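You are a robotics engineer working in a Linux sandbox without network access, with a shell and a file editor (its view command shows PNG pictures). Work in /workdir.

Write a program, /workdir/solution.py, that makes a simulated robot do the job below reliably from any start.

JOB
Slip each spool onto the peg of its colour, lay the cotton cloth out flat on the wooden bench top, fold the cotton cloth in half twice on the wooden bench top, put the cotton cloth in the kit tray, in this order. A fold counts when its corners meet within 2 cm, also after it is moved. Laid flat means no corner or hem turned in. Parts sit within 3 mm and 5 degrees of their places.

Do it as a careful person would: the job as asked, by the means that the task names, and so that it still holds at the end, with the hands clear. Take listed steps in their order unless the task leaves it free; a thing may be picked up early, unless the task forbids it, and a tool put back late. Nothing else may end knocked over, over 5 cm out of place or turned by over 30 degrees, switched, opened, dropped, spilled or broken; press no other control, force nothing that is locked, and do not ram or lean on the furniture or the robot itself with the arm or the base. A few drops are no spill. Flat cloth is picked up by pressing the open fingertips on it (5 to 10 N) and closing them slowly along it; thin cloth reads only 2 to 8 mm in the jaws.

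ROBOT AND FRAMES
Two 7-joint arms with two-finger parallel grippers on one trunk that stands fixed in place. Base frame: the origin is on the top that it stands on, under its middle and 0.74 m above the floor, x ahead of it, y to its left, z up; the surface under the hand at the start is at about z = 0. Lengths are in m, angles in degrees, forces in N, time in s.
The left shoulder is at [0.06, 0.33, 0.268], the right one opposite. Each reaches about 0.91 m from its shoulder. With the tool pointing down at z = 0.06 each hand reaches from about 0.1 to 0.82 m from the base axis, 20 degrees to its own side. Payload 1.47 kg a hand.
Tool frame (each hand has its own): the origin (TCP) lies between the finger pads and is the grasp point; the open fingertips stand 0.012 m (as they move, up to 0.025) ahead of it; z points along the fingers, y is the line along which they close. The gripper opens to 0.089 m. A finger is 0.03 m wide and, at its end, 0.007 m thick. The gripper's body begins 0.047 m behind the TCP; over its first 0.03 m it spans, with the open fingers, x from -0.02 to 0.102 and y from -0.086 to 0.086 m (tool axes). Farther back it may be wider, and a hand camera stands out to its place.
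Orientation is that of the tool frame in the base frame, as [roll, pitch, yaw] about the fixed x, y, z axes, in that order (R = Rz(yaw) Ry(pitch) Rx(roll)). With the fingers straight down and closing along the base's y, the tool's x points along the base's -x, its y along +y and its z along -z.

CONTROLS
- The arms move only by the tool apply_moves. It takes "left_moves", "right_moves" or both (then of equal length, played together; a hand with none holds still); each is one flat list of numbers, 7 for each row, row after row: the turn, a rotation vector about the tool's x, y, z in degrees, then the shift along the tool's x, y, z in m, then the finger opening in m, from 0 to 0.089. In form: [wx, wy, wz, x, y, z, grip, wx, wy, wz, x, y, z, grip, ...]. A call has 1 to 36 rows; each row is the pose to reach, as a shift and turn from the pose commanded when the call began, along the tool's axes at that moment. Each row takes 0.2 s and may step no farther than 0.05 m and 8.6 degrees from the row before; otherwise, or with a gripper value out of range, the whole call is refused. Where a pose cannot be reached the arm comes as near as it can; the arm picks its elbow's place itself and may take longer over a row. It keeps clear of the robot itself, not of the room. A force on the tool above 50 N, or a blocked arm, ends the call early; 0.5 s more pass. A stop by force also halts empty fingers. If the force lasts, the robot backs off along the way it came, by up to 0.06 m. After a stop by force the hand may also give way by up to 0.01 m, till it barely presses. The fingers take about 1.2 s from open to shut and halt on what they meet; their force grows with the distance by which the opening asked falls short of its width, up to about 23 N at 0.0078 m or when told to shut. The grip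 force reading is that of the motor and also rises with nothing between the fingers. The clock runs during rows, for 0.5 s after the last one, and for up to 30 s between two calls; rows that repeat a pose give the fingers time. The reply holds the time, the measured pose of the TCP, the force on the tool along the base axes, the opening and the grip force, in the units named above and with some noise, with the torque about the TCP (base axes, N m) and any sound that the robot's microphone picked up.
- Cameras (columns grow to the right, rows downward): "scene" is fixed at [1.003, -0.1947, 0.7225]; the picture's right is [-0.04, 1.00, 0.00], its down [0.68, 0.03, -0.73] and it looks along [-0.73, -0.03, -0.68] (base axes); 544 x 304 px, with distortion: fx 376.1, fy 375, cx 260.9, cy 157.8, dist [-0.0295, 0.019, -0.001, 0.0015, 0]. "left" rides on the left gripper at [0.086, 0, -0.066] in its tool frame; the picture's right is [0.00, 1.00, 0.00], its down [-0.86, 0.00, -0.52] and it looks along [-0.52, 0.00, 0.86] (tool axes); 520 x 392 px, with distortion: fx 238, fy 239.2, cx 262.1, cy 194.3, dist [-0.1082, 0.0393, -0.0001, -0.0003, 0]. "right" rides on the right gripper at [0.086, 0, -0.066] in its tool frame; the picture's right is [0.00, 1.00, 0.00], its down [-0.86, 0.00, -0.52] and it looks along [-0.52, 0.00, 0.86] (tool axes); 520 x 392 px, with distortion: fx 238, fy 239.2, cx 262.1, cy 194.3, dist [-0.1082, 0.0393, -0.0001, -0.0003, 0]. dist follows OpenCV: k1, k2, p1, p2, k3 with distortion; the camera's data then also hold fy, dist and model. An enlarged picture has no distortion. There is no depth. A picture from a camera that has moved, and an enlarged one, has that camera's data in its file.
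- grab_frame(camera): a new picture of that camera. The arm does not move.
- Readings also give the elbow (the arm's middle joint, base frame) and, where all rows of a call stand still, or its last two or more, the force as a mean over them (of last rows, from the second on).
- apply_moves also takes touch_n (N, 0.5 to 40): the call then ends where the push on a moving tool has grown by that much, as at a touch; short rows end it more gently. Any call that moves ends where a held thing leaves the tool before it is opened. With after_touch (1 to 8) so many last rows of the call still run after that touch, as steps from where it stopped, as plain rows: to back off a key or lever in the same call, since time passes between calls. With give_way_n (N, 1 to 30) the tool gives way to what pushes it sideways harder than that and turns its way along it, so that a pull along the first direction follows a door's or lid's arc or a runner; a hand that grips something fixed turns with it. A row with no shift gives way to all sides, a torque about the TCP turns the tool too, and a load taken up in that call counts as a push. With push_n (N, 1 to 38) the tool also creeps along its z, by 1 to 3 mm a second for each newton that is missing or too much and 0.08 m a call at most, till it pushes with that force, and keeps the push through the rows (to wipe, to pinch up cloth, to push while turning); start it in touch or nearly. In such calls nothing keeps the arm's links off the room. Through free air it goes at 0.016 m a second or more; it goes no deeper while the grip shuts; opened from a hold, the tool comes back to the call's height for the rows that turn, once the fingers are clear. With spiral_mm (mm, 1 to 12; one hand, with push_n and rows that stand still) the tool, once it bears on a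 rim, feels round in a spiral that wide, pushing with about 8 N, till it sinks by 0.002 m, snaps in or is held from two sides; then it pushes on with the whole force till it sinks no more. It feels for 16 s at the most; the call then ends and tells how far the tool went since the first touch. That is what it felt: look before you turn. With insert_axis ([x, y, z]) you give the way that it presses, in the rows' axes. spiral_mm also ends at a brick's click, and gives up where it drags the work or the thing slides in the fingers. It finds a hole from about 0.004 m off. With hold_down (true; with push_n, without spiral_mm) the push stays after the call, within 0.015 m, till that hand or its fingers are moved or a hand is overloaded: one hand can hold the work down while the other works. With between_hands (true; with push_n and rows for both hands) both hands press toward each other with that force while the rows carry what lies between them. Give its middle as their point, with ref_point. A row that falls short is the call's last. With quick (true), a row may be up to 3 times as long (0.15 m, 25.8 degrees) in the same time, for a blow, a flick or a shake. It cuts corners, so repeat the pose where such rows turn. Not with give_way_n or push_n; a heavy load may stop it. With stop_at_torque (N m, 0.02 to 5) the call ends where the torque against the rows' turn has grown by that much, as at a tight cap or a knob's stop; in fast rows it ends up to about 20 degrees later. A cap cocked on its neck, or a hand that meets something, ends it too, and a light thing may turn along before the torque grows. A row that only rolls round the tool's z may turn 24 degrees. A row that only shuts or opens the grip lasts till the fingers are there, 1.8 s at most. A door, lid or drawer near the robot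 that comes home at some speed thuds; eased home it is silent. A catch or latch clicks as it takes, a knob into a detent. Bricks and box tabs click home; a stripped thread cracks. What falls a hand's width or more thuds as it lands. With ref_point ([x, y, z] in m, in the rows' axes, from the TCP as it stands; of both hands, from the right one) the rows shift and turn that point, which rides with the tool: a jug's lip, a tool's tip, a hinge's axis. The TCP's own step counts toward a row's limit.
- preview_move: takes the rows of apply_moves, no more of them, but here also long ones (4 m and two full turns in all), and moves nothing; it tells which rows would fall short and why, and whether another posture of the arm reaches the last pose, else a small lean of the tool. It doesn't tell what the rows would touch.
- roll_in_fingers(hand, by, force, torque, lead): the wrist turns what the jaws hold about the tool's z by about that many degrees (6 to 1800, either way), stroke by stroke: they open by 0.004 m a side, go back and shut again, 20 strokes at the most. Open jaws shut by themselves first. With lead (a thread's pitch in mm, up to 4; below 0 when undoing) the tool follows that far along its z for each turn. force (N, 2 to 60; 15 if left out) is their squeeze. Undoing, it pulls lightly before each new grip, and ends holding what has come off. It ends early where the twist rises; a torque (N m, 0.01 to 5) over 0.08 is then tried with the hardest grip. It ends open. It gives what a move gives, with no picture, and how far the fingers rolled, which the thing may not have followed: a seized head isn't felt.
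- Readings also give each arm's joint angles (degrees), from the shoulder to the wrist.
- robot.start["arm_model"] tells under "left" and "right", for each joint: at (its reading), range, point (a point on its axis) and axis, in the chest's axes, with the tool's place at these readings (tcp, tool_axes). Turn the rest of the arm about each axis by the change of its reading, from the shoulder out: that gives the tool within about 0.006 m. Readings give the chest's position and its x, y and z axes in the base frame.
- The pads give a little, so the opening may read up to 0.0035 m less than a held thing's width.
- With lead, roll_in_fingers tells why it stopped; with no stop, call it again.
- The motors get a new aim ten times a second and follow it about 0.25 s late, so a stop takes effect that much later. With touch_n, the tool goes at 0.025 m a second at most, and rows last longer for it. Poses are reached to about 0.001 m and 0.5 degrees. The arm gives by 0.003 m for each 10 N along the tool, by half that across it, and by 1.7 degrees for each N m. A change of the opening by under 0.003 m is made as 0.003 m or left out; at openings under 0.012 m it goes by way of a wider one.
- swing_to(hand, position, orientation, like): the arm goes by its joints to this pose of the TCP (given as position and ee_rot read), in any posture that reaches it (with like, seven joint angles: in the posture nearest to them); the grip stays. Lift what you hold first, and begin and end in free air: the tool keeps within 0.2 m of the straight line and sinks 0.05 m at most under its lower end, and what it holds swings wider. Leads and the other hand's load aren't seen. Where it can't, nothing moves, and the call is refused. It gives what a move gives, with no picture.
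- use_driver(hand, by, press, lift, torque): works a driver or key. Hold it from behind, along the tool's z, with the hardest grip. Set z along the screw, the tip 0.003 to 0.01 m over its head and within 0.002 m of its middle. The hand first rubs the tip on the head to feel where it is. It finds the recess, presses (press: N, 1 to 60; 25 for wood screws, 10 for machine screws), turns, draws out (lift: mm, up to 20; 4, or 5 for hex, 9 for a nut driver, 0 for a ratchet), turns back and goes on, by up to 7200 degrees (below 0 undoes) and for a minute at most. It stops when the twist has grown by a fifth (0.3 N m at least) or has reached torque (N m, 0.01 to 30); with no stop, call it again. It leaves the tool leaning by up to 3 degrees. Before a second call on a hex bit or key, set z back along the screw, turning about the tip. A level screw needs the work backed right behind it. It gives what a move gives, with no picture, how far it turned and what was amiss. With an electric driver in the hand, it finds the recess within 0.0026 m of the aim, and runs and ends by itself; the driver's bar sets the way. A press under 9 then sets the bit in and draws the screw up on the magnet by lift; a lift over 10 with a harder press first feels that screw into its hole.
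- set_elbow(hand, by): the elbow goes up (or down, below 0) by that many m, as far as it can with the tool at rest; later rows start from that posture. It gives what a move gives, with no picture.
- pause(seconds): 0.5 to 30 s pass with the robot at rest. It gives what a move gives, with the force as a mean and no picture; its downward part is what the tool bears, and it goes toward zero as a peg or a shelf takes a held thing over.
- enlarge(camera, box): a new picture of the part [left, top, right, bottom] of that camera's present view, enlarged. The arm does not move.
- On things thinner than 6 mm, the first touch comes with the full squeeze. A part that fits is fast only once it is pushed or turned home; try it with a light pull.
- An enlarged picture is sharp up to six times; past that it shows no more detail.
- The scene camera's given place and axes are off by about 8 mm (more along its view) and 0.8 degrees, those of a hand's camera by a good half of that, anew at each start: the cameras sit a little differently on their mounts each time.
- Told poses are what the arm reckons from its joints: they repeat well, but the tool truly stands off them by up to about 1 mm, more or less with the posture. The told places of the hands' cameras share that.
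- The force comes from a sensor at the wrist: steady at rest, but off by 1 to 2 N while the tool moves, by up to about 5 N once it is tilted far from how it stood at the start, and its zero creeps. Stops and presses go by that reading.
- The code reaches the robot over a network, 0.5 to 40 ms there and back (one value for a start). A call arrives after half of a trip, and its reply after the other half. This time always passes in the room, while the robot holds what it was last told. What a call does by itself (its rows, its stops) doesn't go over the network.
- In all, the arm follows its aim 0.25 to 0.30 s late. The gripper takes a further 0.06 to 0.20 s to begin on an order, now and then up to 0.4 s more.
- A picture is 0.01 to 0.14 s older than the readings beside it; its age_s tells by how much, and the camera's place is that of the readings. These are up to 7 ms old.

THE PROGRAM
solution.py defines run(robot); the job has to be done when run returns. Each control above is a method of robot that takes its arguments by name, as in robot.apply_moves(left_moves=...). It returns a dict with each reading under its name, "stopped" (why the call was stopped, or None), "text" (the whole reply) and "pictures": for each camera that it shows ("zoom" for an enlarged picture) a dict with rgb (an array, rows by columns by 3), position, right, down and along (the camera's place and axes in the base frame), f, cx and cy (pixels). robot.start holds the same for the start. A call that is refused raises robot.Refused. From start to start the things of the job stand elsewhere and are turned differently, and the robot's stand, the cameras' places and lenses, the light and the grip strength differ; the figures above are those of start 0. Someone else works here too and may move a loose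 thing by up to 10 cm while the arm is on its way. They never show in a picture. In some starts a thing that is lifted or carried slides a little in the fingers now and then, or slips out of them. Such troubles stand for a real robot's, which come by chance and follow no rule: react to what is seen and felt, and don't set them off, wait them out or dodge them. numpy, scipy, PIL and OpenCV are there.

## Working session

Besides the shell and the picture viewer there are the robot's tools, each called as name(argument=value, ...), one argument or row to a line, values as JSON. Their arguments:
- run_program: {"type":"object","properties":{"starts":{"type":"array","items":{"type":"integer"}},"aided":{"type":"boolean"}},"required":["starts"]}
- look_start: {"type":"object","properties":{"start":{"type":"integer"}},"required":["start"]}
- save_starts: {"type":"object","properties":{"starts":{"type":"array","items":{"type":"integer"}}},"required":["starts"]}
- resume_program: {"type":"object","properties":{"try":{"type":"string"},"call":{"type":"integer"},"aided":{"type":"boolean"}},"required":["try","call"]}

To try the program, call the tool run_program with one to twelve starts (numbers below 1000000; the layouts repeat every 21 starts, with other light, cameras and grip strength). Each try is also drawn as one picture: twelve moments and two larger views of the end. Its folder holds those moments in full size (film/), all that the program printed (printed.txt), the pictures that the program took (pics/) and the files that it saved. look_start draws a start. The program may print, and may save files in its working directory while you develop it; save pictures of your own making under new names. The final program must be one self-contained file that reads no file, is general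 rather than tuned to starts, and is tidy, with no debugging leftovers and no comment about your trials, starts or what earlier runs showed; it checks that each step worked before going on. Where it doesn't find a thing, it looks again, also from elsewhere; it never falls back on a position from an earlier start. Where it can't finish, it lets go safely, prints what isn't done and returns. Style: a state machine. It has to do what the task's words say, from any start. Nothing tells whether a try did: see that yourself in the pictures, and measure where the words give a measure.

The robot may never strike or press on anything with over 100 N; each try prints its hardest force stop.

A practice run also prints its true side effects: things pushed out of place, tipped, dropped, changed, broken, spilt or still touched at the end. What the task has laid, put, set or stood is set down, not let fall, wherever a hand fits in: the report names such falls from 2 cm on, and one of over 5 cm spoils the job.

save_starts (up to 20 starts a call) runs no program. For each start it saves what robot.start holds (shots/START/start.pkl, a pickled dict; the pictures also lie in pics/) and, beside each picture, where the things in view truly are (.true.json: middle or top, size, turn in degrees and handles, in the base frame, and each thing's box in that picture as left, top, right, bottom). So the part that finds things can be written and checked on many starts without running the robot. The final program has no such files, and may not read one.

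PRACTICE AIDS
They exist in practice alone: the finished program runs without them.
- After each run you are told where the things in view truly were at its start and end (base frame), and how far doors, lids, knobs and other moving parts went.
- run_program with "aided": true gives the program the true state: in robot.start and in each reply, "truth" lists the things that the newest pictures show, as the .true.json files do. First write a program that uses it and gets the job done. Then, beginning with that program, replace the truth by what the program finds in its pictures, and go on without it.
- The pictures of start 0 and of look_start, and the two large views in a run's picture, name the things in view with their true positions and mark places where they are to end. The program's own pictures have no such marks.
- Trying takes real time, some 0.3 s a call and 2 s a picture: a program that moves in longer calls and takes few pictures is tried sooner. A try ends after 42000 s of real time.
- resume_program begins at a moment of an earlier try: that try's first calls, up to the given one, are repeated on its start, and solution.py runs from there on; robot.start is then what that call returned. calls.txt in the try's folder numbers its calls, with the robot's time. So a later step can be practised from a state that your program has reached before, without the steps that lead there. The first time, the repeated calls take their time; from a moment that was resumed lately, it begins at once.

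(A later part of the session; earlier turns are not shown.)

```bash
cd /workdir; cat src/b_sight.py src/c_kit.py
```

```text
# ---------------------------------------------------------------- pictures

class View:
    """A picture with the place of its camera. Its colours are scaled so that the bench's wood is (1, 1, 1).

    `fix` is the mounting error of the camera: a shift and a rotation vector in the frame of the tool.
    """

    def __init__(self, picture, tool, wood, fix=np.zeros(6)):
        self.picture, self.tool, self.wood = picture, tool, wood
        self.rgb = ((picture['rgb'] + 4.0) / wood).astype(np.float32)
        turn = tool @ Rotation.from_rotvec(fix[3:]).as_matrix() @ tool.T
        self.position = np.array(picture['position']) + tool @ fix[:3]
        self.axes = turn @ np.array([picture['right'], picture['down'], picture['along']], float).T
        self.matrix = np.array([[picture['f'], 0, picture['cx']], [0, picture.get('fy', picture['f']), picture['cy']], [0, 0, 1.0]])
        self.lens = np.array(picture.get('dist', np.zeros(5)), float)

    def placed(self, position, axes):
        other = copy.copy(self)
        other.position, other.axes = position, axes
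        return other

    def refixed(self, fix):
        plain = np.array([self.picture[k] for k in ('right', 'down', 'along')], float).T
        return self.placed(self.picture['position'] + self.tool @ fix[:3],
                           self.tool @ Rotation.from_rotvec(fix[3:]).as_matrix() @ self.tool.T @ plain)

    def project(self, points):
        seen = (np.asarray(points, float) - self.position) @ self.axes
        flat = seen[..., :2] / np.maximum(seen[..., 2:], 1e-3)
        x, y = np.moveaxis(np.clip(flat, -2, 2), -1, 0)
        k1, k2, p1, p2, k3 = self.lens
        r2 = x * x + y * y
        gain = 1 + r2 * (k1 + r2 * (k2 + r2 * k3))
        bent = np.stack([x * gain + 2 * p1 * x * y + p2 * (r2 + 2 * x * x), y * gain + p1 * (r2 + 2 * y * y) + 2 * p2 * x * y], -1)
        return bent * self.matrix.diagonal()[:2] + self.matrix[:2, 2]

    def ground(self, pixels):
        flat = cv2.undistortPoints(np.asarray(pixels, float).reshape(-1, 1, 2), self.matrix, self.lens)[:, 0]
        rays = np.c_[flat, np.ones(len(flat))] @ self.axes.T
        return self.position[:2] - rays[:, :2] * self.position[2] / np.minimum(rays[:, 2:], -1e-3)

    def middle(self):
        return self.ground([self.matrix[0, 2], 0.7 * self.matrix[1, 2]])[0]

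    def sample(self, places, z):
        """The colours at these places (rows by columns by 2) and heights, and which of them are in the picture."""
        pixels = self.project(np.dstack([places, np.broadcast_to(z, places.shape[:2])])).astype(np.float32)
        inside = np.all((pixels > 2) & (pixels < np.array(self.rgb.shape[1::-1]) - 3), axis=-1)
        rgb = cv2.remap(self.rgb, pixels[..., 0], pixels[..., 1], cv2.INTER_CUBIC)
        return np.where(inside[..., None], np.maximum(rgb, 0.02), np.float32(1)), inside


class Chart:
    """A raster over the bench: columns run along `heading`, rows along the direction 90 degrees to its left."""

    def __init__(self, centre, half, step, heading=0.0):
        self.centre, self.step = np.array(centre[:2], float), step
        self.axes = np.array([towards(heading), towards(heading + 90)])
        self.middle = np.round(np.broadcast_to(half, 2) / step)
        columns, rows = np.meshgrid(*(np.arange(2 * m + 1) for m in self.middle))
        self.points = self.place(np.stack([columns, rows], -1))

    def place(self, pixels):
        return self.centre + (np.asarray(pixels) - self.middle) * self.step @ self.axes

    def pixel(self, points):
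        return (np.asarray(points) - self.centre) @ self.axes.T / self.step + self.middle

    def read(self, image, points):
        return ndimage.map_coordinates(image.astype(np.float32), np.moveaxis(self.pixel(points), -1, 0)[::-1], order=1)

    def ring_mean(self, image, inner, outer):
        span = np.arange(-int(outer / self.step), int(outer / self.step) + 1) * self.step
        radius = np.hypot(span, span[:, None])
        ring = (radius >= inner) & (radius <= outer)
        return cv2.filter2D(image.astype(np.float32), -1, ring / ring.sum())

    def peaks(self, score, least, apart):
        best = (score > least) & (score == ndimage.maximum_filter(score, 2 * int(apart / self.step) + 1))
        found = []
        for point in self.points[best][np.argsort(-score[best])]:
            if all(dist(point, other) > apart for other in found):
                found.append(point)
        return found


def blur(image, sigma):
    return cv2.GaussianBlur(image.astype(np.float32), (0, 0), sigma)


def disc(radius):
    return cv2.getStructuringElement(cv2.MORPH_ELLIPSE, (2 * int(radius) + 1,) * 2)


def tint(rgb):
    return np.log(rgb[..., ::2] / rgb[..., 1:2])


def off_tint(rgb, wanted):
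    return np.linalg.norm(tint(rgb) - wanted, axis=-1)


def is_wood(rgb):
    return (off_tint(rgb, (0, 0)) < 0.17) & (rgb[..., 1] > 0.4)


def wood_colour(rgb):
    """The colour of the wood in a raw picture, or None if there is too little of it."""
    red, green, blue = np.moveaxis(blur(rgb, 1.5), -1, 0)
    wood = (red > 1.12 * blue) & (red > 1.02 * green) & (red < 1.5 * green) & (blue > 0.5 * red) & (red > 70) & (red < 250)
    return np.median(rgb[wood], axis=0) + 4.0 if wood.mean() > 0.2 else None


def wood_grain(chart, view):
    """The fine pattern of the wood as seen on the bench's plane, and where there is wood."""
    rgb, inside = view.sample(chart.points, 0.0)
    wood = cv2.erode((inside & is_wood(blur(rgb, 1))).astype(np.uint8), disc(2)).astype(np.float32)
    light = np.log(rgb[..., 1:].mean(-1))
    grain = (blur(light, 0.8) - blur(light * wood, 4) / (blur(wood, 4) + 1e-6)) * wood
    return np.clip(grain, -0.04, 0.04), wood > 0


def match_grain(chart, first, second, reach, size=14):
    """Patches of wood seen in both pictures: their places in each, and how firmly the grain pins them down."""
    (a, in_a), (b, in_b) = first, second
    both = cv2.blur((in_a & in_b).astype(np.float32), (2 * size + 1,) * 2)
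    edge, found = size + reach, []
    for row, column in itertools.product(*(range(edge, length - edge, size) for length in a.shape)):
        if both[row, column] < 0.9:
            continue
        patch = a[row - size:row + size + 1, column - size:column + size + 1]
        score = cv2.matchTemplate(b[row - edge:row + edge + 1, column - edge:column + edge + 1], patch, cv2.TM_CCOEFF_NORMED)
        i, j = np.unravel_index(score.argmax(), score.shape)
        if score[i, j] < 0.55 or not (0 < i < 2 * reach and 0 < j < 2 * reach):
            continue
        s = score[i - 1:i + 2, j - 1:j + 2].astype(float)
        cross = (s[2, 2] + s[0, 0] - s[2, 0] - s[0, 2]) / 4
        peak = -np.array([[s[1, 0] + s[1, 2] - 2 * s[1, 1], cross], [cross, s[0, 1] + s[2, 1] - 2 * s[1, 1]]])
        if np.linalg.eigvalsh(peak)[0] > 0.005:
            shift = np.linalg.solve(peak, [(s[1, 2] - s[1, 0]) / 2, (s[2, 1] - s[0, 1]) / 2]) + [j - reach, i - reach]
            found.append(([*chart.place([column, row]), 0], [*chart.place([column, row] + shift), 0],
                          np.linalg.cholesky(peak / (1.05 - s[1, 1])) / chart.step))
    return found


def calibrate(views, chart, bare):
    """The mounting error that makes the bare wood look the same in all views of a hand camera, or None."""
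    fix = np.zeros(6)
    for reach in (12, 6, 3):
        now = [view.refixed(fix) for view in views]
        grains = [(grain, wood & bare) for grain, wood in (wood_grain(chart, view) for view in now)]
        pairs = []
        for i, j in itertools.combinations(range(len(views)), 2):
            found = match_grain(chart, grains[i], grains[j], reach)
            if found:
                here, there, firm = map(np.array, zip(*found))
                pairs.append((i, j, now[i].project(here), now[j].project(there), firm))
        if not pairs:
            return None

        def misfit(guess):
            seen = [view.refixed(guess) for view in views]
            apart = [np.einsum('ni,nij->nj', seen[i].ground(a) - seen[j].ground(b), firm).ravel() for i, j, a, b, firm in pairs]
            return np.concatenate(apart + [guess / 0.04])

        for scale in (0.2 * reach, 0.05 * reach):
            fix = optimize.least_squares(misfit, fix, loss='cauchy', f_scale=scale, x_scale=0.01, ftol=1e-5).x
    return fix if np.sum(np.abs(misfit(fix)).reshape(-1, 2).max(1) < 0.4) > 60 else None


def bench_edges(views, chart):
    """The front and the right edge of the bench: beyond them, the wood of the floor shifts from view to view."""
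    alike, power = 0.0, 0.0
    for (a, in_a), (b, in_b) in itertools.combinations([wood_grain(chart, view) for view in views], 2):
        alike, power = alike + a * b, power + (a * a + b * b) / 2 * (in_a & in_b)
    vote = np.where(power > 0, blur(alike, 2) / (blur(power, 2) + 1e-9) - 0.4, -0.02)
    front, right = vote.shape[1] - 1, 0
    for _ in range(2):
        front = np.cumsum(vote[right:].sum(0)).argmax()
        right = len(vote) - 1 - np.cumsum(vote[::-1, :front].sum(1)).argmax()
    return chart.place([front, right]) + [-0.011, 0.015]


class Eyes:
    """The two hand cameras and the fixed one."""
    WOOD = np.array([205.0, 171.0, 140.0])

    def __init__(self, rig):
        self.rig = rig
        self.fix = {hand: np.zeros(6) for hand in HANDS}
        self.wood, self.mount = {}, {}

    def _view(self, hand, picture):
        wood = wood_colour(picture['rgb'])
        if wood is not None:
            self.wood[hand] = wood
        return View(picture, self.rig.axes(hand), self.wood.get(hand, self.WOOD), self.fix[hand])

    def scene(self):
        picture = self.rig.call('grab_frame', camera='scene')['pictures']['scene']
        wood = wood_colour(picture['rgb'])
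        return View(picture, np.eye(3), self.WOOD if wood is None else wood)

    def wide(self, hand):
        view = self._view(hand, self.rig.call('grab_frame', camera=hand)['pictures'][hand])
        plain = view.refixed(np.zeros(6))
        self.mount[hand] = plain.placed(view.tool.T @ (plain.position - self.rig.position(hand)), view.tool.T @ plain.axes)
        return view

    def close(self, hand, centre, half, heights=(0.0,)):
        """An enlarged picture of what lies within `half` of this place."""
        mount, tool = self.mount[hand], self.rig.axes(hand)
        camera = mount.placed(self.rig.position(hand) + tool @ mount.position, tool @ mount.axes)
        pixels = camera.project([[*(centre[:2] + half * towards(a)), z] for a in range(0, 360, 30) for z in heights])
        frame = np.array(mount.rgb.shape[1::-1])
        size = frame * np.clip((np.ptp(pixels, axis=0) / frame).max(), 0.17, 1.0)
        corner = np.clip((pixels.min(0) + pixels.max(0) - size) / 2, 0, frame - size)
        if size[0] > 0.85 * frame[0]:
            return self.wide(hand)
        box = [int(v) for v in (*corner, *(corner + size))]
        return self._view(hand, self.rig.call('enlarge', camera=hand, box=box)['pictures']['zoom'])


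# ---------------------------------------------------------------- finding the tray and the spools

COLOURS = {'purple': (0.11, 0.72), 'green': (-0.62, -0.12), 'yellow': (0.01, -0.61), 'red': (0.62, 0.08)}
CREAM = (-0.1, 0.02)
TRAY_FLOOR, SPOOL_TOP = 0.006, 0.048
PEG_PITCH = 0.06


def fit_circle(chart, inner, centre, radius, slack):
    """The middle of a circle of about this radius within which `inner` is high."""
    rays = np.array([towards(a) for a in range(0, 360, 6)])
    for reach in (slack, slack / 2):
        radii = radius + np.linspace(-reach, reach, 41)
        fall = -np.gradient(chart.read(inner, centre + rays[:, None] * radii[:, None]), axis=1)
        edge, terms = radii[fall.argmax(1)], np.c_[rays, np.ones(len(rays))]
        weight = sharp = np.clip(fall.max(1), 1e-6, np.median(fall.max(1)) + 1e-6)
        for _ in range(8):
            fit = np.linalg.lstsq(terms * weight[:, None], edge * weight, rcond=None)[0]
            weight = sharp / np.hypot(1, (terms @ fit - edge) / 0.0003)
        centre, radius = centre + fit[:2], fit[2]
    return centre


def find_spools(view, centre, half, z=SPOOL_TOP):
    """Upright spools with their top at this height: an even cream ring round a dark hole."""
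    chart = Chart(centre, half, float(np.clip(half / 200, 0.0004, 0.0012)))
    rgb, inside = view.sample(chart.points, z)
    light = np.log(blur(rgb, 0.7).min(-1))
    ring = chart.ring_mean(light, 0.0075, 0.0135)
    rough = np.sqrt(np.maximum(chart.ring_mean(light ** 2, 0.0075, 0.0135) - ring ** 2, 0))
    cream = (off_tint(chart.ring_mean(rgb, 0.0075, 0.0135), CREAM) < 0.15) & (chart.ring_mean(inside, 0, 0.0135) > 0.99)
    score = np.minimum(ring - chart.ring_mean(light, 0, 0.004), 0.9) - 3 * rough
    return [fit_circle(chart, -blur(np.exp(light), 1), point, 0.005, 0.0025) for point in chart.peaks(score * cream, 0.15, 0.02)]


def find_discs(view, centre, half):
    """The coloured discs at the feet of empty pegs, as (place, colour)."""
    chart = Chart(centre, half, float(np.clip(half / 150, 0.0005, 0.0015)))
    rgb = blur(view.sample(chart.points, TRAY_FLOOR + 0.001)[0], 1)
    found = []
    for colour, wanted in COLOURS.items():
        match = off_tint(rgb, wanted) < 0.3
        score = chart.ring_mean(match, 0, 0.018) - chart.ring_mean(match, 0.024, 0.03)
        for point in chart.peaks(score, 0.72, 0.03):
            found.append((fit_circle(chart, tint(rgb) @ unit(wanted), point, 0.021, 0.004), colour))
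    return found


def twine_colour(view, spot):
    """The colour on the side of an upright spool that faces the camera, or None."""
    facing = bearing(view.position[:2] - spot)
    around = np.array([[spot + 0.014 * towards(facing + a) for a in range(-50, 51, 5)]] * 12)
    rgb = view.sample(around, np.linspace(TRAY_FLOOR + 0.006, SPOOL_TOP - 0.01, 12)[:, None])[0]
    shares = {colour: np.mean(off_tint(rgb, wanted) < 0.33) for colour, wanted in COLOURS.items()}
    colour = max(shares, key=shares.get)
    return colour if shares[colour] > 0.3 else None


class Tray:
    """The kit tray, placed by its row of pegs. `across` points from the pegs to the large compartment."""

    def __init__(self, pegs, colours, across):
        self.pegs, self.colours = dict(zip(colours, pegs)), colours
        self.along = unit(pegs[-1] - pegs[0])
        self.across = perp(self.along) * np.sign(perp(self.along) @ across)
        self.row = np.mean(pegs, axis=0)
        self.centre = self.row + 0.1275 * self.across
        self.bay = self.row + 0.159 * self.across
        self.filled, self.loose = [], []

    def distance(self, points):
        """How far these points are outside the tray."""
        local = np.abs((np.asarray(points) - self.centre) @ np.array([self.along, self.across]).T)
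        return np.linalg.norm(np.maximum(local - [0.131, 0.161], 0), axis=-1)

    def holds(self, points):
        """Whether all of these points are in the large compartment."""
        return np.abs((points - self.bay) @ np.array([self.along, self.across]).T).max() < 0.13

    def balls(self):
        """The rim and the spools on their pegs, as rows of place and radius."""
        corners = self.centre + np.array([[1, 1], [-1, 1], [-1, -1], [1, -1]]) * [0.128, 0.158] @ [self.along, self.across]
        rim = np.vstack([np.linspace(a, b, 30, endpoint=False) for a, b in zip(corners, np.roll(corners, 1, axis=0))])
        return np.array([[*point, 0.014, 0.008] for point in rim] + [[*peg, 0.036, 0.02] for peg in self.pegs.values()])


def find_tray(view, centre, half, before=None):
    """The tray with its filled pegs and loose spools, or None. `before` tells the colours of pegs that are covered."""
    spools = find_spools(view, centre, half)
    marks = [(point, colour) for point, colour in find_discs(view, centre, half) if all(dist(point, s) > 0.012 for s in spools)]
    marks += [(point, None) for point in spools if before]
    best, most = None, 2.5
    for ((a, _), (b, _)), (i, j) in itertools.product(itertools.permutations(marks, 2), itertools.combinations(range(4), 2)):
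        if abs(dist(a, b) - (j - i) * PEG_PITCH) > 0.01:
            continue
        slots = a + np.outer(np.arange(4) - i, (b - a) / (j - i))
        hits = {k: mark for k, slot in enumerate(slots) for mark in marks if dist(mark[0], slot) < 0.007}
        colours = before.colours if before else [colour for _, colour in hits.values()]
        if len(set(colours)) < 4 or any(colour not in (None, colours[k]) for k, (_, colour) in hits.items()):
            continue
        step, first = np.polyfit(list(hits), [point for point, _ in hits.values()], 1)
        pegs = first + np.outer(np.arange(4) - 1.5, unit(step) * PEG_PITCH) + 1.5 * step
        loose = [s for s in spools if np.linalg.norm(pegs - s, axis=1).min() > 0.007]
        if before:
            side = perp(step) * np.sign(perp(before.along) @ before.across)
            worth = len(hits) - dist(pegs, list(before.pegs.values()))
        else:
            side, worth = sum((s - first for s in loose), np.zeros(2)), len(hits) * bool(loose)
        if worth > most:
            best, most = Tray(pegs, colours, side), worth
            best.filled, best.loose = [colours[k] for k, (_, colour) in hits.items() if colour is None], loose
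    return best
```

```bash
cd /workdir; cat src/d_outline.py src/e_bench.py src/f_spools.py
```

```text
# ---------------------------------------------------------------- finding the cloth

BLUE = (-0.35, 0.62)
SIZE = 0.355

Corner = collections.namedtuple('Corner', 'place index inward onward clean')
Corner.__doc__ = """A point of the outline, with the directions of the outline before and after it, both leading away from it."""


def fit_line(points):
    """A point and a direction; strays count little."""
    line = cv2.fitLine((points * 1000).astype(np.float32), cv2.DIST_FAIR, 1.0, 0.01, 0.01).ravel().astype(float)
    return line[2:] / 1000, line[:2] * np.sign(line[:2] @ (points[-1] - points[0]) + 1e-12)


def crossing(first, second):
    (a, u), (b, v) = first, second
    return a + u * ((b - a) @ perp(v)) / (u @ perp(v))


def cloth_mask(chart, view):
    """Where blue cloth and its white stripes are, and where the picture shows nothing of the bench."""
    rgb, inside = view.sample(chart.points, 0.003)
    rgb = blur(rgb, 0.6)
    red, blue = np.moveaxis(tint(rgb), -1, 0)
    dyed = cv2.morphologyEx(((blue - red > 0.68) & (red < -0.15) & (blue > 0.35)).astype(np.uint8), cv2.MORPH_OPEN, disc(1))
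    black = cv2.morphologyEx(((rgb[..., 2] < 0.45) & (dyed == 0)).astype(np.uint8), cv2.MORPH_OPEN, disc(0.004 / chart.step))
    near = cv2.dilate(dyed, disc(0.014 / chart.step)) > 0
    mask = near & (blue - red > 0.3) & (red < -0.08) & (blue > 0.1) & (black == 0)
    return rgb, cv2.morphologyEx(mask.astype(np.uint8), cv2.MORPH_OPEN, disc(1)), ~inside | (black > 0)


class Cloth:
    """The cloth as seen from above: its outline (anticlockwise, a point each millimetre) and the run of its stripes."""

    def __init__(self, view, centre, half):
        self.view, self.chart = view, Chart(centre, half, max(0.001, half / 350))
        rgb, mask, hidden = cloth_mask(self.chart, view)
        contours = cv2.findContours(mask, cv2.RETR_EXTERNAL, cv2.CHAIN_APPROX_NONE)[0]
        contour = max(contours, key=cv2.contourArea, default=np.zeros((1, 1, 2), np.int32))
        self.area = cv2.contourArea(contour) * self.chart.step ** 2
        if self.area < 0.001:
            raise Trouble('the cloth is not in view')
        self.mask = cv2.drawContours(np.zeros_like(mask), [contour], -1, 1, -1)
        self.centre = self.chart.points[self.mask > 0].mean(0)
        line = ndimage.gaussian_filter1d(self.chart.place(contour[::-1, 0]), 1.2, axis=0, mode='wrap')
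        run = np.r_[0, np.cumsum(np.linalg.norm(np.diff(line, axis=0), axis=1))]
        self.outline = np.array([np.interp(np.arange(0, run[-1], 0.001), run, axis) for axis in line.T]).T
        hidden = cv2.dilate(np.pad(hidden[1:-1, 1:-1], 1, constant_values=True).astype(np.uint8), disc(4))
        self.cut = self.chart.read(hidden, self.outline) > 0
        self.white = blur(np.log(rgb[..., 0] / rgb[..., 2]), 0.8)
        down, right = np.gradient(self.white)
        core = cv2.erode(self.mask, disc(0.0055 / self.chart.step))
        self.flow = np.array([down ** 2 - right ** 2, -2 * down * right, down ** 2 + right ** 2]) * core

    def along(self, first, last):
        return self.outline[np.arange(first, last, np.sign(last - first)) % len(self.outline)]

    def stripes(self, centre, radius):
        """The direction of the stripes near this place, and how well they agree on it (0 to 1)."""
        near = cv2.circle(np.zeros_like(self.mask), np.round(self.chart.pixel(centre)).astype(int), int(radius / self.chart.step), 1, -1)
        flow = self.flow[:, near > 0].sum(1)
        return towards(bearing(flow) / 2), np.hypot(*flow[:2]) / (flow[2] + 1e-9)

    def corners(self):
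        """The points where the outline turns. A clean one is square, with straight edges and stripes along one of them."""
        before, after = (np.roll(self.outline, k, axis=0) - self.outline for k in (20, -20))
        angle = np.degrees(np.arctan2(after[:, 0] * before[:, 1] - after[:, 1] * before[:, 0], np.sum(after * before, axis=1))) % 360
        found = []
        for i in np.flatnonzero((angle < 140) & (angle == ndimage.minimum_filter1d(angle, 31, mode='wrap'))):
            if self.cut[np.arange(i - 25, i + 25) % len(self.cut)].any():
                continue
            arms = [self.along(i + 5 * way, i + 42 * way) for way in (-1, 1)]
            lines = [fit_line(arm) for arm in arms]
            (_, inward), (_, onward) = lines
            crooked = max(np.std((arm - point) @ perp(way)) for arm, (point, way) in zip(arms, lines))
            run, even = self.stripes(self.outline[i] + 0.022 * (inward + onward), 0.02)
            askew = min(abs(run @ inward), abs(run @ onward))
            clean = even * np.exp(-(inward @ onward / 0.35) ** 2 - (crooked / 0.002) ** 2 - (askew / 0.35) ** 2)
            place = crossing(*lines) if clean > 0.4 else self.outline[i]
            found.append(Corner(place, i, inward, onward, float(clean)))
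        return found

    def hems(self):
        """Pairs of corners that may end one hem across the stripes, the likeliest first, as (worth, first, second)."""
        count = len(self.outline)
        tangent = np.roll(self.outline, -5, axis=0) - np.roll(self.outline, 5, axis=0)
        doubled = 2 * np.arctan2(tangent[:, 1], tangent[:, 0])
        flow = [self.chart.read(blur(part, 0.005 / self.chart.step), self.outline) for part in self.flow]
        square = -(flow[0] * np.cos(doubled) + flow[1] * np.sin(doubled)) / (flow[2] + 1e-9)
        found = []
        for a, b in itertools.permutations(self.corners(), 2):
            arc = np.arange(a.index, a.index + (b.index - a.index) % count) % count
            if dist(a.place, b.place) < 0.11:
                continue
            worth = np.sum(square[arc] + 0.2) / 355 - max(len(arc) - 380, 0) / 100
            for corner, hem in ((a, a.onward), (b, b.inward)):
                run = self.stripes(corner.place + 0.022 * (corner.inward + corner.onward), 0.02)[0]
                worth += corner.clean * (0.5 if abs(run @ hem) < 0.7 else 0.15)
            found.append((worth, a, b))
        return sorted(found, key=lambda pair: -pair[0])

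    def frame(self):
        """The four straight edges nearest to the outline: their crossings (anticlockwise), and how far the outline falls short of each."""
        box = cv2.boxPoints(cv2.minAreaRect((self.outline * 1000).astype(np.float32))) / 1000
        nearest = sorted(np.linalg.norm(self.outline - corner, axis=1).argmin() for corner in box)
        lines = []
        for first, last in zip(nearest, nearest[1:] + [nearest[0] + len(self.outline)]):
            if last - first < 40:
                return None
            lines.append(fit_line(self.along(first + 10, last - 10)))
        if any(abs(lines[k - 1][1] @ lines[k][1]) > 0.5 for k in range(4)):
            return None
        corners = np.array([crossing(lines[k - 1], lines[k]) for k in range(4)])
        return corners, np.array([np.linalg.norm(self.outline - corner, axis=1).min() for corner in corners])

    def rectangle(self, short, long, fault):
        """The corners (anticlockwise), if the outline keeps within `fault` of a rectangle whose sides lie in these ranges."""
        frame = self.frame()
        if frame is None or self.cut.any():
            return None
        corners, gaps = frame
        sides = np.roll(corners, 1, axis=0) - corners
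        lengths = np.sort(np.linalg.norm(sides, axis=1))
        fits = short[0] <= lengths[0] and lengths[1] <= short[1] and long[0] <= lengths[2] and lengths[3] <= long[1]
        astray = np.min([np.abs((self.outline - corner) @ perp(unit(side))) for corner, side in zip(corners, sides)], axis=0)
        return corners if fits and max(gaps.max(), astray.max()) <= fault else None


def hanging_share(view, left, right):
    """How much of the cloth shows in the upright plane below these two fingertips."""
    places = np.linspace(left[:2] + [0, 0.03], right[:2] - [0, 0.03], 130)
    heights = np.arange(left[2], 0.0, -0.003)
    rgb = view.sample(np.broadcast_to(places, (len(heights), *places.shape)), heights[:, None])[0]
    red, blue = np.moveaxis(tint(blur(rgb, 1.5)), -1, 0)
    return np.sum((blue - red > 0.5) & (red < -0.12)) * 0.003 * dist(*places[:2]) / (SIZE * (SIZE - 0.03))


# ---------------------------------------------------------------- the workplace

class Workplace:
    """The bench, the tray and the cloth as last seen, and the ways to look at them."""
    SURVEY = [(0.45, 0.4, 0.28, -70, 0), (0.45, 0.28, 0.4, 0, 12), (0.48, 0.18, 0.28, 70, 0), (0.5, 0.16, 0.17, 40, 0)]

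    def __init__(self, rig):
        self.rig, self.eyes = rig, Eyes(rig)
        self.tray = self.cloth_at = None

    def tour(self, poses, aside=0.0):
        """Pictures from both hands at each of these mirrored poses."""
        views = {hand: [] for hand in HANDS}
        for x, y, z, turn, lean in poses:
            if self.rig.reach({h: dict(p=[x + aside, (y + aside) * SIDE[h], z], yaw=180 + turn * SIDE[h], lean=(lean, 0), grip=OPEN, ease=True)
                               for h in HANDS}):
                for hand in HANDS:
                    views[hand].append(self.eyes.wide(hand))
        return views

    def survey(self, aside):
        """Finds the tray, the cloth and the edges of the bench, and how the hand cameras sit on their mounts."""
        views = self.tour(self.SURVEY, aside)
        self.tray = self._any_tray(views['left'] + views['right'])
        for hand in HANDS:
            chart = Chart([0.42, 0.3 * SIDE[hand]], [0.3, 0.55], 0.002)
            fix = calibrate(views[hand], chart, self.tray.distance(chart.points) > 0.03)
            if fix is None:
                raise Trouble(f'the {hand} camera sees too little bare wood')
            self.eyes.fix[hand] = fix
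            views[hand] = [view.refixed(fix) for view in views[hand]]
        self.rig.front, self.rig.right_edge = bench_edges(views['right'], Chart([0.5, -0.5], [0.25, 0.5], 0.002))
        self.cloth_at = self._any_cloth(views['right'] + views['left'])

    def _any_tray(self, views):
        """The tray from these views, or else from a better look at where they show its coloured discs."""
        def better():
            discs = [point for view in views for point, _ in find_discs(view, view.middle(), 0.35)]
            for turn in (0, 35, -35) if discs else ():
                yield self.look(np.median(discs, axis=0), 0.3, turn=turn)

        for view in itertools.chain(sorted(views, key=lambda view: -view.position[2])[:4], better()):
            tray = find_tray(view, view.middle(), 0.35, self.tray)
            if tray:
                return tray
        raise Trouble('the tray is not in view')

    def _any_cloth(self, views):
        seen = []
        for view in views:
            with contextlib.suppress(Trouble):
                seen.append(Cloth(view, view.middle(), 0.5))
        if not seen:
            raise Trouble('the cloth is not in view')
        return max(seen, key=lambda cloth: cloth.area).centre

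    def feel_front(self):
        """Finds the front edge of the bench exactly, by touching it lightly with shut fingers."""
        rig = self.rig
        above = dict(tip=[rig.front + 0.04, -0.3, 0.06], yaw=180, lean=(6, 0), grip=0.0)
        down = {'right': at_height(above, -0.015, step=0.006)}
        if not self.alone('right', above, down):
            raise Trouble('the front edge is out of reach')
        rig.go(down, touch_n=4)
        touched = rig.move({'right': dict(by=[-0.05, 0, 0], step=0.004)}, touch_n=3)
        x, _, z = rig.position('right')
        rig.go({'right': [dict(by=[0.02, 0, 0]), dict(z=0.1)]})
        felt = x - z * np.tan(np.radians(6)) - 0.0185
        if not touched or abs(felt - rig.front) > 0.012:
            rig.front = (rig.front + felt) / 2
            raise Trouble('the front edge is not where it was seen')
        rig.front = felt

    def room(self, points):
        """How far these points are from the tray, the robot's feet and the right edge of the bench."""
        posts = [np.linalg.norm(points - post, axis=-1) - 0.075 for post in [arm.base for arm in self.rig.arm.values()] + [(0, 0)]]
        return np.min([points[..., 1] - self.rig.right_edge, self.tray.distance(points), *posts], axis=0)

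    def lanes(self, depth, half, wanted=-0.06):
        """Values of y at which the bench is free for `half` to each side and for `depth` from its front edge, the best first."""
        lane = Chart([self.rig.front - depth / 2, 0], [depth / 2, half], 0.01).points
        rooms = {y: self.room(lane + [0, y]).min() for y in np.arange(-0.6, 0.1, 0.015)}
        free = [y for y, room in rooms.items() if room > 0.004]
        if not free:
            raise Trouble('there is no room for the cloth on the bench')
        return sorted(free, key=lambda y: abs(y - wanted) + 2 * max(0.035 - rooms[y], 0))

    def strain(self, hand, point, near, far):
        """How far this point is outside the ring in which the hand works easily."""
        radius = dist(point, self.rig.arm[hand].base)
        return max(near - radius, 0) + max(radius - far, 0)

    def parked(self, hand, azimuth=5):
        heading = SIDE[hand] * azimuth
        return dict(p=[*(self.rig.arm[hand].base + 0.42 * towards(heading)), 0.27], yaw=heading + 180, grip=OPEN)

    def alone(self, hand, way, *stages):
        """Takes one hand to this waypoint and parks the other clear of it and of the stages after it. Returns whether it did."""
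        return any(self.rig.reach({hand: way, OTHER[hand]: self.parked(OTHER[hand], azimuth)}, *stages) for azimuth in (5, 30, 55))

    def look(self, centre, half, heading=None, turn=0, hand=None, grip=OPEN):
        """A picture from above of what lies within `half` of this place, square to `heading` if that is given."""
        hands = [hand] if hand else HANDS if centre[1] > 0.05 else HANDS[::-1]
        height = np.clip(half / 0.46, 0.25, 0.53)
        for hand, shift in itertools.product(hands, (0, 0.04, -0.04, 0.08, -0.08, 0.12, -0.12, 0.16, -0.16, 0.2, -0.2, 0.25, -0.25)):
            yaw = self.rig.arm[hand].azimuth(centre) + 180 + turn
            if heading is not None:
                yaw += (heading - yaw + 45) % 90 - 45
            lean = (np.degrees(np.arctan2(shift, height)) - 17) * towards(yaw)
            tcp = [*(centre - shift * towards(yaw)), height] - tool_axes(yaw, *lean) @ self.eyes.mount[hand].position
            if self.alone(hand, dict(p=tcp, yaw=yaw, lean=lean, grip=grip)):
                return self.eyes.close(hand, centre, half)
        raise Trouble('no place to look from')

    def see_tray(self, hand=None, grip=OPEN):
        for half, turn in ((0.2, 0), (0.3, 35), (0.3, -35)):
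            view = self.look(self.tray.centre, half, turn=turn, hand=hand, grip=grip)
            tray = find_tray(view, self.tray.centre, half + 0.05, self.tray)
            if tray:
                self.tray = tray
                return view
        raise Trouble('the tray is not in view')

    def mind_tray(self):
        """Keeps the hands clear of the tray and its spools, wherever the parked left hand now sees them."""
        view = self.eyes.wide('left')
        self.tray = find_tray(view, self.tray.centre, 0.3, self.tray) or self.tray
        self.rig.things = np.vstack([Rig.POLE, self.tray.balls()])

    def see_cloth(self, half=0.25, heading=None):
        """The cloth from above; where a part of it is out of sight, from elsewhere too."""
        seen = []
        for turn in (0, 0, 40, -40):
            try:
                seen.append(Cloth(self.look(self.cloth_at, half, heading, turn), self.cloth_at, half + 0.1))
            except Trouble:
                self.cloth_at, heading = self._any_cloth(sum(self.tour(self.SURVEY[:3]).values(), [])), None
                continue
            self.cloth_at, half, heading = seen[-1].centre, min(half + 0.06, 0.3), None
            if not seen[-1].cut.any():
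                return seen[-1]
        if not seen:
            raise Trouble('the cloth is not in view')
        return max(seen, key=lambda cloth: cloth.area)


# ---------------------------------------------------------------- putting spools on pegs

class Spools:
    """Heights here are those of the middle of the finger pads."""
    LOOK, CARRY, OVER_PEG, HOLD = 0.135, 0.104, 0.09, 0.04
    SEATED = 0.06
    JAWS = 0.056
    TILTS = range(0, 33, 4)

    def __init__(self, rig, place):
        self.rig, self.place, self.eyes = rig, place, place.eyes
        self.hand = min(HANDS, key=lambda h: dist(rig.arm[h].base, place.tray.centre))

    def way(self, spot, z, tilt, **more):
        """The pads over this spot, with the fingers tilted towards the arm's base."""
        azimuth = self.rig.arm[self.hand].azimuth(spot)
        lean = -tilt * towards(azimuth)
        return dict(p=[*spot, z] - 0.012 * tool_axes(azimuth + 180, *lean)[:, 2], yaw=azimuth + 180, lean=lean, **more)

    def height(self):
        return self.rig.position(self.hand)[2] + 0.012 * self.rig.axes(self.hand)[2, 2]

    def tilt_for(self, *spots):
        """The least tilt with which the hand can go down at each of these spots in turn."""
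        for tilt in self.TILTS:
            if self.rig.can({self.hand: [self.way(spot, z, tilt) for spot in spots for z in (self.CARRY, self.HOLD, self.CARRY + 0.01)]}):
                return tilt
        raise Trouble('a spool or its peg is out of reach')

    def holds(self):
        return self.rig.grip[self.hand] < 0.01 and 0.026 < self.rig.width(self.hand) < 0.04

    def mount(self, spot):
        """Takes the spool that stands at about this spot to the peg of its colour."""
        rig, hand = self.rig, self.hand
        if not any(self.place.alone(hand, self.way(spot, self.LOOK, tilt, grip=self.JAWS)) for tilt in self.TILTS):
            raise Trouble('a spool is out of reach')
        view = self.eyes.close(hand, spot, 0.035, (TRAY_FLOOR, SPOOL_TOP))
        spot = min(find_spools(view, spot, 0.035), key=lambda seen: dist(seen, spot), default=None)
        colour = None if spot is None else twine_colour(view, spot)
        if colour is None:
            raise Trouble('the spool is not where it was')
        tilt = self.tilt_for(spot, self.place.tray.pegs[colour])
        rig.go({hand: [self.way(spot, self.CARRY, tilt), self.way(spot, 0.068, tilt, step=0.02)]})
        rig.go({hand: self.way(spot, self.HOLD, tilt, step=0.005)}, touch_n=7)
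        rig.move({hand: dict(grip=0.0)})
        try:
            self.deliver(colour, tilt)
        except Trouble:
            self.put_down(tilt)
            raise
        rig.move({hand: dict(grip=0.045)})
        rig.go({hand: dict(z=self.CARRY + 0.012)})

    def deliver(self, colour, tilt):
        rig, hand = self.rig, self.hand
        for _ in range(3):
            if not self.holds():
                raise Trouble('no spool in the fingers')
            peg = self.place.tray.pegs[colour]
            rig.go({hand: [dict(z=max(rig.position(hand)[2], self.CARRY + 0.012)), self.way(peg, self.CARRY, tilt)]})
            view = self.eyes.close(hand, peg, 0.04, (TRAY_FLOOR,))
            found = [seen for seen, own in find_discs(view, peg, 0.05) if own == colour]
            if not found:
                self.place.see_tray(hand, grip=0.0)
            elif self.slip_on(found[0], tilt):
                return
        raise Trouble('the spool does not go onto its peg')

    def slip_on(self, peg, tilt):
        rig, hand = self.rig, self.hand
        rig.go({hand: [self.way(peg, self.CARRY - 0.004, tilt), dict(rows=2)]})
        for force in (3, 9):
            if self.height() > self.SEATED:
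                rig.move({hand: dict(z=0.05, step=0.004)}, touch_n=force)
        if self.height() > self.SEATED and self.holds():
            rig.move({hand: dict(rows=4)}, push_n=8, spiral_mm=5, insert_axis=(-rig.axes(hand)[2]).tolist())
        if self.HOLD + 0.004 < self.height() < 0.079:
            rig.move({hand: dict(z=0.05, step=0.004)}, touch_n=6)
        return self.holds() and self.height() < self.SEATED

    def put_down(self, tilt):
        """Stands a spool that is still in the fingers on a free part of the tray's floor."""
        rig, hand, tray = self.rig, self.hand, self.place.tray
        if self.holds():
            spots = [tray.bay + 0.07 * (i * tray.along + j * tray.across) for i, j in itertools.product((-1, 0, 1), repeat=2)]
            spots.sort(key=lambda spot: -min([dist(spot, other) for other in tray.loose], default=0))
            for spot in spots:
                ways = [dict(z=max(rig.position(hand)[2], self.CARRY + 0.012)), self.way(spot, self.CARRY, tilt)]
                if rig.can({hand: ways}, {hand: dict(z=0.045)}):
                    rig.move({hand: ways})
                    break
            rig.move({hand: dict(z=0.045, step=0.005)}, touch_n=3)
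        rig.move({hand: dict(grip=self.JAWS)})
```

```bash
cd /workdir; cat src/g_cloth.py
```

```text
# ---------------------------------------------------------------- laying the cloth flat

def abreast(middle, heading, span, z, yaws, **more):
    """Waypoints for both hands, `span` apart along `heading` (from right to left); yaws count from that heading."""
    return {h: dict(p=[*(middle + SIDE[h] * towards(heading) * span / 2), z], yaw=heading + yaws[h], **more) for h in HANDS}


def in_turn(*steps):
    return {hand: [step[hand] for step in steps] for hand in steps[0]}


def both(*ways):
    return {hand: list(ways) for hand in HANDS}


class Fingers:
    """Pinching cloth up from the bench, sliding it along under pressed fingertips, and letting go of it."""
    JAWS = 0.05
    ONE_LAYER = 0.0014

    def __init__(self, rig, place):
        self.rig, self.place = rig, place

    def grips(self, hand, spot, closing, jaws=JAWS):
        """The ways to stand the open fingers on this spot, closing along this heading, each with its cost."""
        found, azimuth = [], self.rig.arm[hand].azimuth(spot)
        for yaw, lean in itertools.product((closing + 90, closing - 90), (0, 12, -12, 24, -24)):
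            way = dict(tip=[*(spot + 0.008 * np.sign(lean) * towards(yaw)), 0.008], yaw=yaw, lean=lean * towards(yaw), grip=jaws)
            pose = self.rig.pose_at(hand, way)
            if self.rig.posture(hand, pose) is not None:
                found.append((abs(lean) / 12 + abs(wrap(yaw - azimuth - 180)) / 200, way))
        return sorted(found, key=lambda grip: grip[0])

    def stances(self, grips):
        """The safe ways to use one of these grips for each hand at once, the cheapest for each set of yaws."""
        found = {}
        for picks in sorted(itertools.product(*grips.values()), key=lambda picks: sum(cost for cost, _ in picks)):
            ways = {hand: way for hand, (_, way) in zip(grips, picks)}
            yaws = tuple(way['yaw'] for way in ways.values())
            state = yaws not in found and self.rig.stance(self.hover(ways))
            if state and self.rig.can(self.descent(ways), state=state):
                found[yaws] = ways
        return list(found.values())

    @staticmethod
    def hover(ways):
        return {hand: at_height(way, 0.075, ease=True) for hand, way in ways.items()}

    @staticmethod
    def descent(ways):
        return {hand: [at_height(way, way['tip'][2] + 0.014), way] for hand, way in ways.items()}

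    def pinch(self, ways, deeper):
        """From above these waypoints, pinches the cloth up. A hand that stays empty tries again, shifted by `deeper`."""
        rig = self.rig
        for _ in range(3):
            rig.go(self.descent(ways))
            rig.move({h: [dict(rows=5), dict(grip=0.0)] for h in ways}, push_n=7)
            if any(rig.width(h) > 0.018 for h in ways):
                rig.move({h: [dict(rows=2, grip=rig.width(h) * (rig.width(h) > 0.018)), dict(grip=0.0)] for h in ways}, push_n=7)
            rig.move({h: dict(by=[0, 0, 0.014], grip=0.0, rows=2) for h in ways})
            ways = {h: dict(way, tip=np.add(way['tip'], [*deeper[h], 0]), grip=way['grip'] + 0.006)
                    for h, way in ways.items() if rig.width(h) < self.ONE_LAYER}
            if not ways:
                return
            rig.move({h: [dict(grip=way['grip']), at_height(way, 0.03)] for h, way in ways.items()})
        raise Trouble('the fingers did not get hold of the cloth')

    def carry(self, ways):
        self.rig.go(ways)
        if any(map(self.rig.empty, ways)):
            raise Trouble('the cloth slipped out of the fingers')

    def slide(self, ways, paths):
        """Presses the fingertips on the cloth at these waypoints and takes it along the paths. Returns whether they could."""
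        rig, hover = self.rig, self.hover(ways)
        paths = {hand: [dict(rows=5), *path, dict(rows=2)] for hand, path in paths.items()}
        off = {hand: [dict(by=[0, 0, 0.02]), dict(z=0.11, ease=True)] for hand in ways}
        stages = self.descent(ways), paths, off
        if not (rig.reach(hover, *stages) if len(ways) == 2 else self.place.alone(*hover.popitem(), *stages)):
            return False
        rig.go(stages[0])
        rig.go(paths, push_n=5)
        rig.go(off)
        return True

    def let_go(self, home):
        """Lowers whatever cloth is still held onto the bench, opens the fingers and lifts the hands off."""
        rig = self.rig
        shut = [hand for hand in HANDS if rig.grip[hand] < 0.004]
        if shut:
            middle = np.mean([rig.position(hand) for hand in shut], axis=0)
            for share in (1, 0.5, 0) if middle[2] > 0.12 else ():
                ways = {h: [dict(by=[*(share * (home - middle[:2])), 0], ease=True), dict(z=0.08, ease=True)] for h in shut}
                if rig.can(ways):
                    rig.move(ways)
                    break
            ways = {h: dict(z=0.036, step=0.005, ease=True) for h in shut}
            if rig.can(ways):
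                rig.move(ways, touch_n=5)
            rig.move({hand: dict(grip=0.02, rows=2) for hand in shut})
            ways = {h: dict(by=-0.04 * rig.axes(h)[:, 2]) for h in shut}
            if rig.can(ways):
                rig.move(ways)
        rig.rise(HANDS, 0.12)


class Spreading:
    """Hangs the cloth from the corners of a hem and draws it onto the bench till that hem is past the front edge.

    Let go there, the hem falls open by its own weight; then the cloth is slid back onto the bench.
    """
    TAUT = 0.327
    DEPTH = SIZE + 0.014

    def __init__(self, rig, place, fingers):
        self.rig, self.place, self.fingers = rig, place, fingers
        self.overhang = 0.0
        self.laid = False

    def lanes(self):
        return self.place.lanes(self.DEPTH, SIZE / 2)

    def home(self):
        return np.array([self.rig.front - self.DEPTH / 2, self.lanes()[0]])

    @staticmethod
    def spot(corner, first):
        """Where to pinch the first or second corner of a hem, and the heading from there out over the hem."""
        bisector, turn = bearing(corner.inward + corner.onward), 45 if first else -45
        inset = 0.014 if corner.clean > 0.4 else 0.022
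        return corner.place + inset * towards(bisector - turn) + (Fingers.JAWS / 2 + 0.005) * towards(bisector + turn), bisector + turn + 180

    def spread(self, cloth, two_handed):
        """Lays the cloth by its likeliest hem; if both hands cannot get at that, draws one corner nearer."""
        def worth(hem):
            return hem[0] + 0.2 * self.laid * perp(unit(hem[2].place - hem[1].place))[0]

        hems = sorted(cloth.hems(), key=worth, reverse=True)
        for hem in hems[:3 * two_handed]:
            if worth(hem) > worth(hems[0]) - 0.5 and any(self.lay_by(*share) for share in self.shares(*hem[1:])):
                return
        home, pulls = self.home(), []
        if hems:
            ends = self.shares(*hems[0][1:])[0][1]
            for hand in sorted(HANDS, key=lambda h: -self.awkward(h, ends[h][0].place)):
                pulls.append((*ends[hand], home + [-0.02, 0.14 * SIDE[hand]]))
        pulls += [(corner, True, home) for corner in sorted(cloth.corners(), key=lambda corner: -corner.clean)]
        if not any(self.draw(*pull) for pull in pulls):
            raise Trouble('no corner of the cloth is in reach')

    def awkward(self, hand, place):
        return self.place.strain(hand, place, 0.26, 0.6) + self.place.strain(OTHER[hand], place, 0.28, np.inf)

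    @staticmethod
    def shares(a, b):
        """The ways to share out the corners of a hem between the hands, each with the heading that the hem then faces."""
        leftwards = unit(b.place - a.place)[1]
        return ([(0, dict(left=(b, False), right=(a, True)))] * int(leftwards > -0.35)
                + [(180, dict(left=(a, True), right=(b, False)))] * int(leftwards < 0.35))

    def lay_by(self, facing, ends):
        rig, fingers = self.rig, self.fingers
        spots = {hand: self.spot(*ends[hand]) for hand in HANDS}
        span = dist(spots['left'][0], spots['right'][0])
        if span < 0.16:
            return False
        span = np.clip(span, 0.19, 0.29)
        stances = fingers.stances({hand: fingers.grips(hand, *spots[hand]) for hand in HANDS})
        stretch = {'left': dict(by=[0, 0.345 - span, 0], ease=True)}
        off = both(dict(grip=0.03, rows=3), dict(by=[0.012, 0, 0.035], step=0.015), dict(z=0.11, ease=True))
        for lane, ways in itertools.product(self.lanes()[:6], stances):
            yaws = {h: ways[h]['yaw'] + facing - spots[h][1] - 90 for h in HANDS}
            middle = np.array([rig.front - 0.27, lane + (span - self.TAUT) / 2])
            hang = in_turn({h: dict(z=0.1, grip=0.0, ease=True) for h in HANDS}, abreast(middle, 90, span, 0.375, yaws, ease=True))
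            if rig.reach(fingers.hover(ways), fingers.descent(ways), hang, stretch, self.lay_path(lane, yaws, self.TAUT, 0.06), off):
                break
        else:
            return False
        fingers.pinch(ways, {h: 0.005 * unit(corner.inward + corner.onward) for h, (corner, _) in ends.items()})
        fingers.carry(hang)
        for force in (1.2, 2.5):
            if span < 0.3:
                rig.move({'left': dict(by=[0, 0.345 - span, 0], ease=True)}, touch_n=force)
                span = dist(rig.position('left'), rig.position('right'))
        shown = hanging_share(self.place.eyes.scene(), *(rig.position(h) + fingertips(rig.pose(h)) for h in HANDS))
        beyond = np.clip(0.06 - 0.33 * (0.9 - shown), -0.03, 0.06)
        fingers.carry(self.lay_path(lane, yaws, span - 0.003, beyond))
        rig.move(off)
        self.place.cloth_at, self.overhang, self.laid = np.array([rig.front - 0.15, lane]), beyond + 0.05, True
        return True

    def lay_path(self, lane, yaws, span, beyond):
        """From the hang down onto the bench, till the fingertips are this far beyond its front edge."""
        def at(x, z, lean, **more):
            return abreast(np.array([x, lane]), 90, span, z, yaws, lean=(lean, 0), ease=True, **more)

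        end = self.rig.front + beyond - 0.009
        start = max(end - 0.345, 0.275)
        return in_turn(at(start, 0.365, 0, step=0.025), at(start, 0.365, 0, rows=6), at(start + 0.02, 0.335, 0, step=0.02),
                       at(start + 0.07, 0.305, 0, step=0.025), at(end - 0.03, 0.075, 22, step=0.035), at(end, 0.032, 22, step=0.015))

    def draw(self, corner, first, target):
        """Draws a corner towards the target with one hand."""
        rig, fingers = self.rig, self.fingers
        inward = unit(corner.inward + corner.onward)
        spots = [self.spot(corner, first), self.spot(corner, not first), (corner.place + 0.03 * inward, bearing(inward) + 90)]
        t = unit(target - corner.place)
        end = corner.place + t * np.clip(0.6 * dist(target, corner.place), 0.1, 0.28)
        turn = np.clip(wrap(bearing(t) - bearing(-inward)), -50, 50)
        options = [(cost + 0.5 * rank, hand, way) for rank, spot in enumerate(spots) for hand in HANDS for cost, way in fingers.grips(hand, *spot)]
        for (_, hand, way), share in itertools.product(sorted(options, key=lambda option: option[0]), (1, 0)):
            yaw = way['yaw'] + share * turn
            path = {hand: [dict(z=0.07, grip=0.0, step=0.02, ease=True),
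                           dict(p=[*(end - 0.04 * t), 0.07], yaw=yaw, lean=(0, 0), step=0.025, ease=True),
                           dict(p=[*end, 0.031], step=0.02, ease=True)]}
            if self.place.alone(hand, fingers.hover({hand: way})[hand], fingers.descent({hand: way}), path):
                fingers.pinch({hand: way}, {hand: 0.005 * inward})
                rig.go(path)
                rig.move({hand: [dict(grip=0.025, rows=2), dict(z=0.11, ease=True)]})
                self.place.cloth_at, self.laid = (self.place.cloth_at + end) / 2, False
                return True
        return False

    def haul(self, cloth):
        """Slides a cloth that hangs over the front edge back onto the bench, by its rear corners."""
        rig, chart = self.rig, cloth.chart
        corners = {h: cloth.outline[np.argmax(cloth.outline @ [-1, SIDE[h]])] for h in HANDS}
        shift = np.clip(np.mean([corner[0] for corner in corners.values()]) - rig.front + self.DEPTH, 0.015, max(self.overhang + 0.02, 0.03))
        askew = corners['left'][0] - corners['right'][0]
        askew *= abs(askew) < 0.04
        for inset, turn in itertools.product((0.025, 0.045), (0, 60, -60)):
            inner = chart.points[cv2.erode(cloth.mask, disc(inset / chart.step)) > 0]
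            ways, paths = {}, {}
            for h in HANDS if len(inner) else ():
                spot, by = inner[np.argmax(inner @ [-1, SIDE[h]])], [-shift - 0.43 * SIDE[h] * askew, 0.002 * SIDE[h]]
                yaw = rig.arm[h].azimuth(spot) + 180 + SIDE[h] * turn
                leans = [rig.arm[h].ease(np.array([*place, 0.03, yaw, 0, 0, 0]), 21)[4:6] for place in (spot, spot + by)]
                ways[h] = dict(tip=[*spot, 0.008], yaw=yaw, lean=max(leans, key=np.linalg.norm), grip=0.012)
                paths[h] = [dict(by=[*by, 0], step=0.008)]
            if ways and any(self.fingers.slide({h: ways[h] for h in hands}, {h: paths[h] for h in hands})
                            for hands in [HANDS] + [[h] for h in HANDS] * (inset > 0.03 and turn < 0)):
                self.place.cloth_at, self.overhang = self.place.cloth_at - [shift / 2, 0], 0.0
                return
        raise Trouble('the rear of the cloth is out of reach')
```

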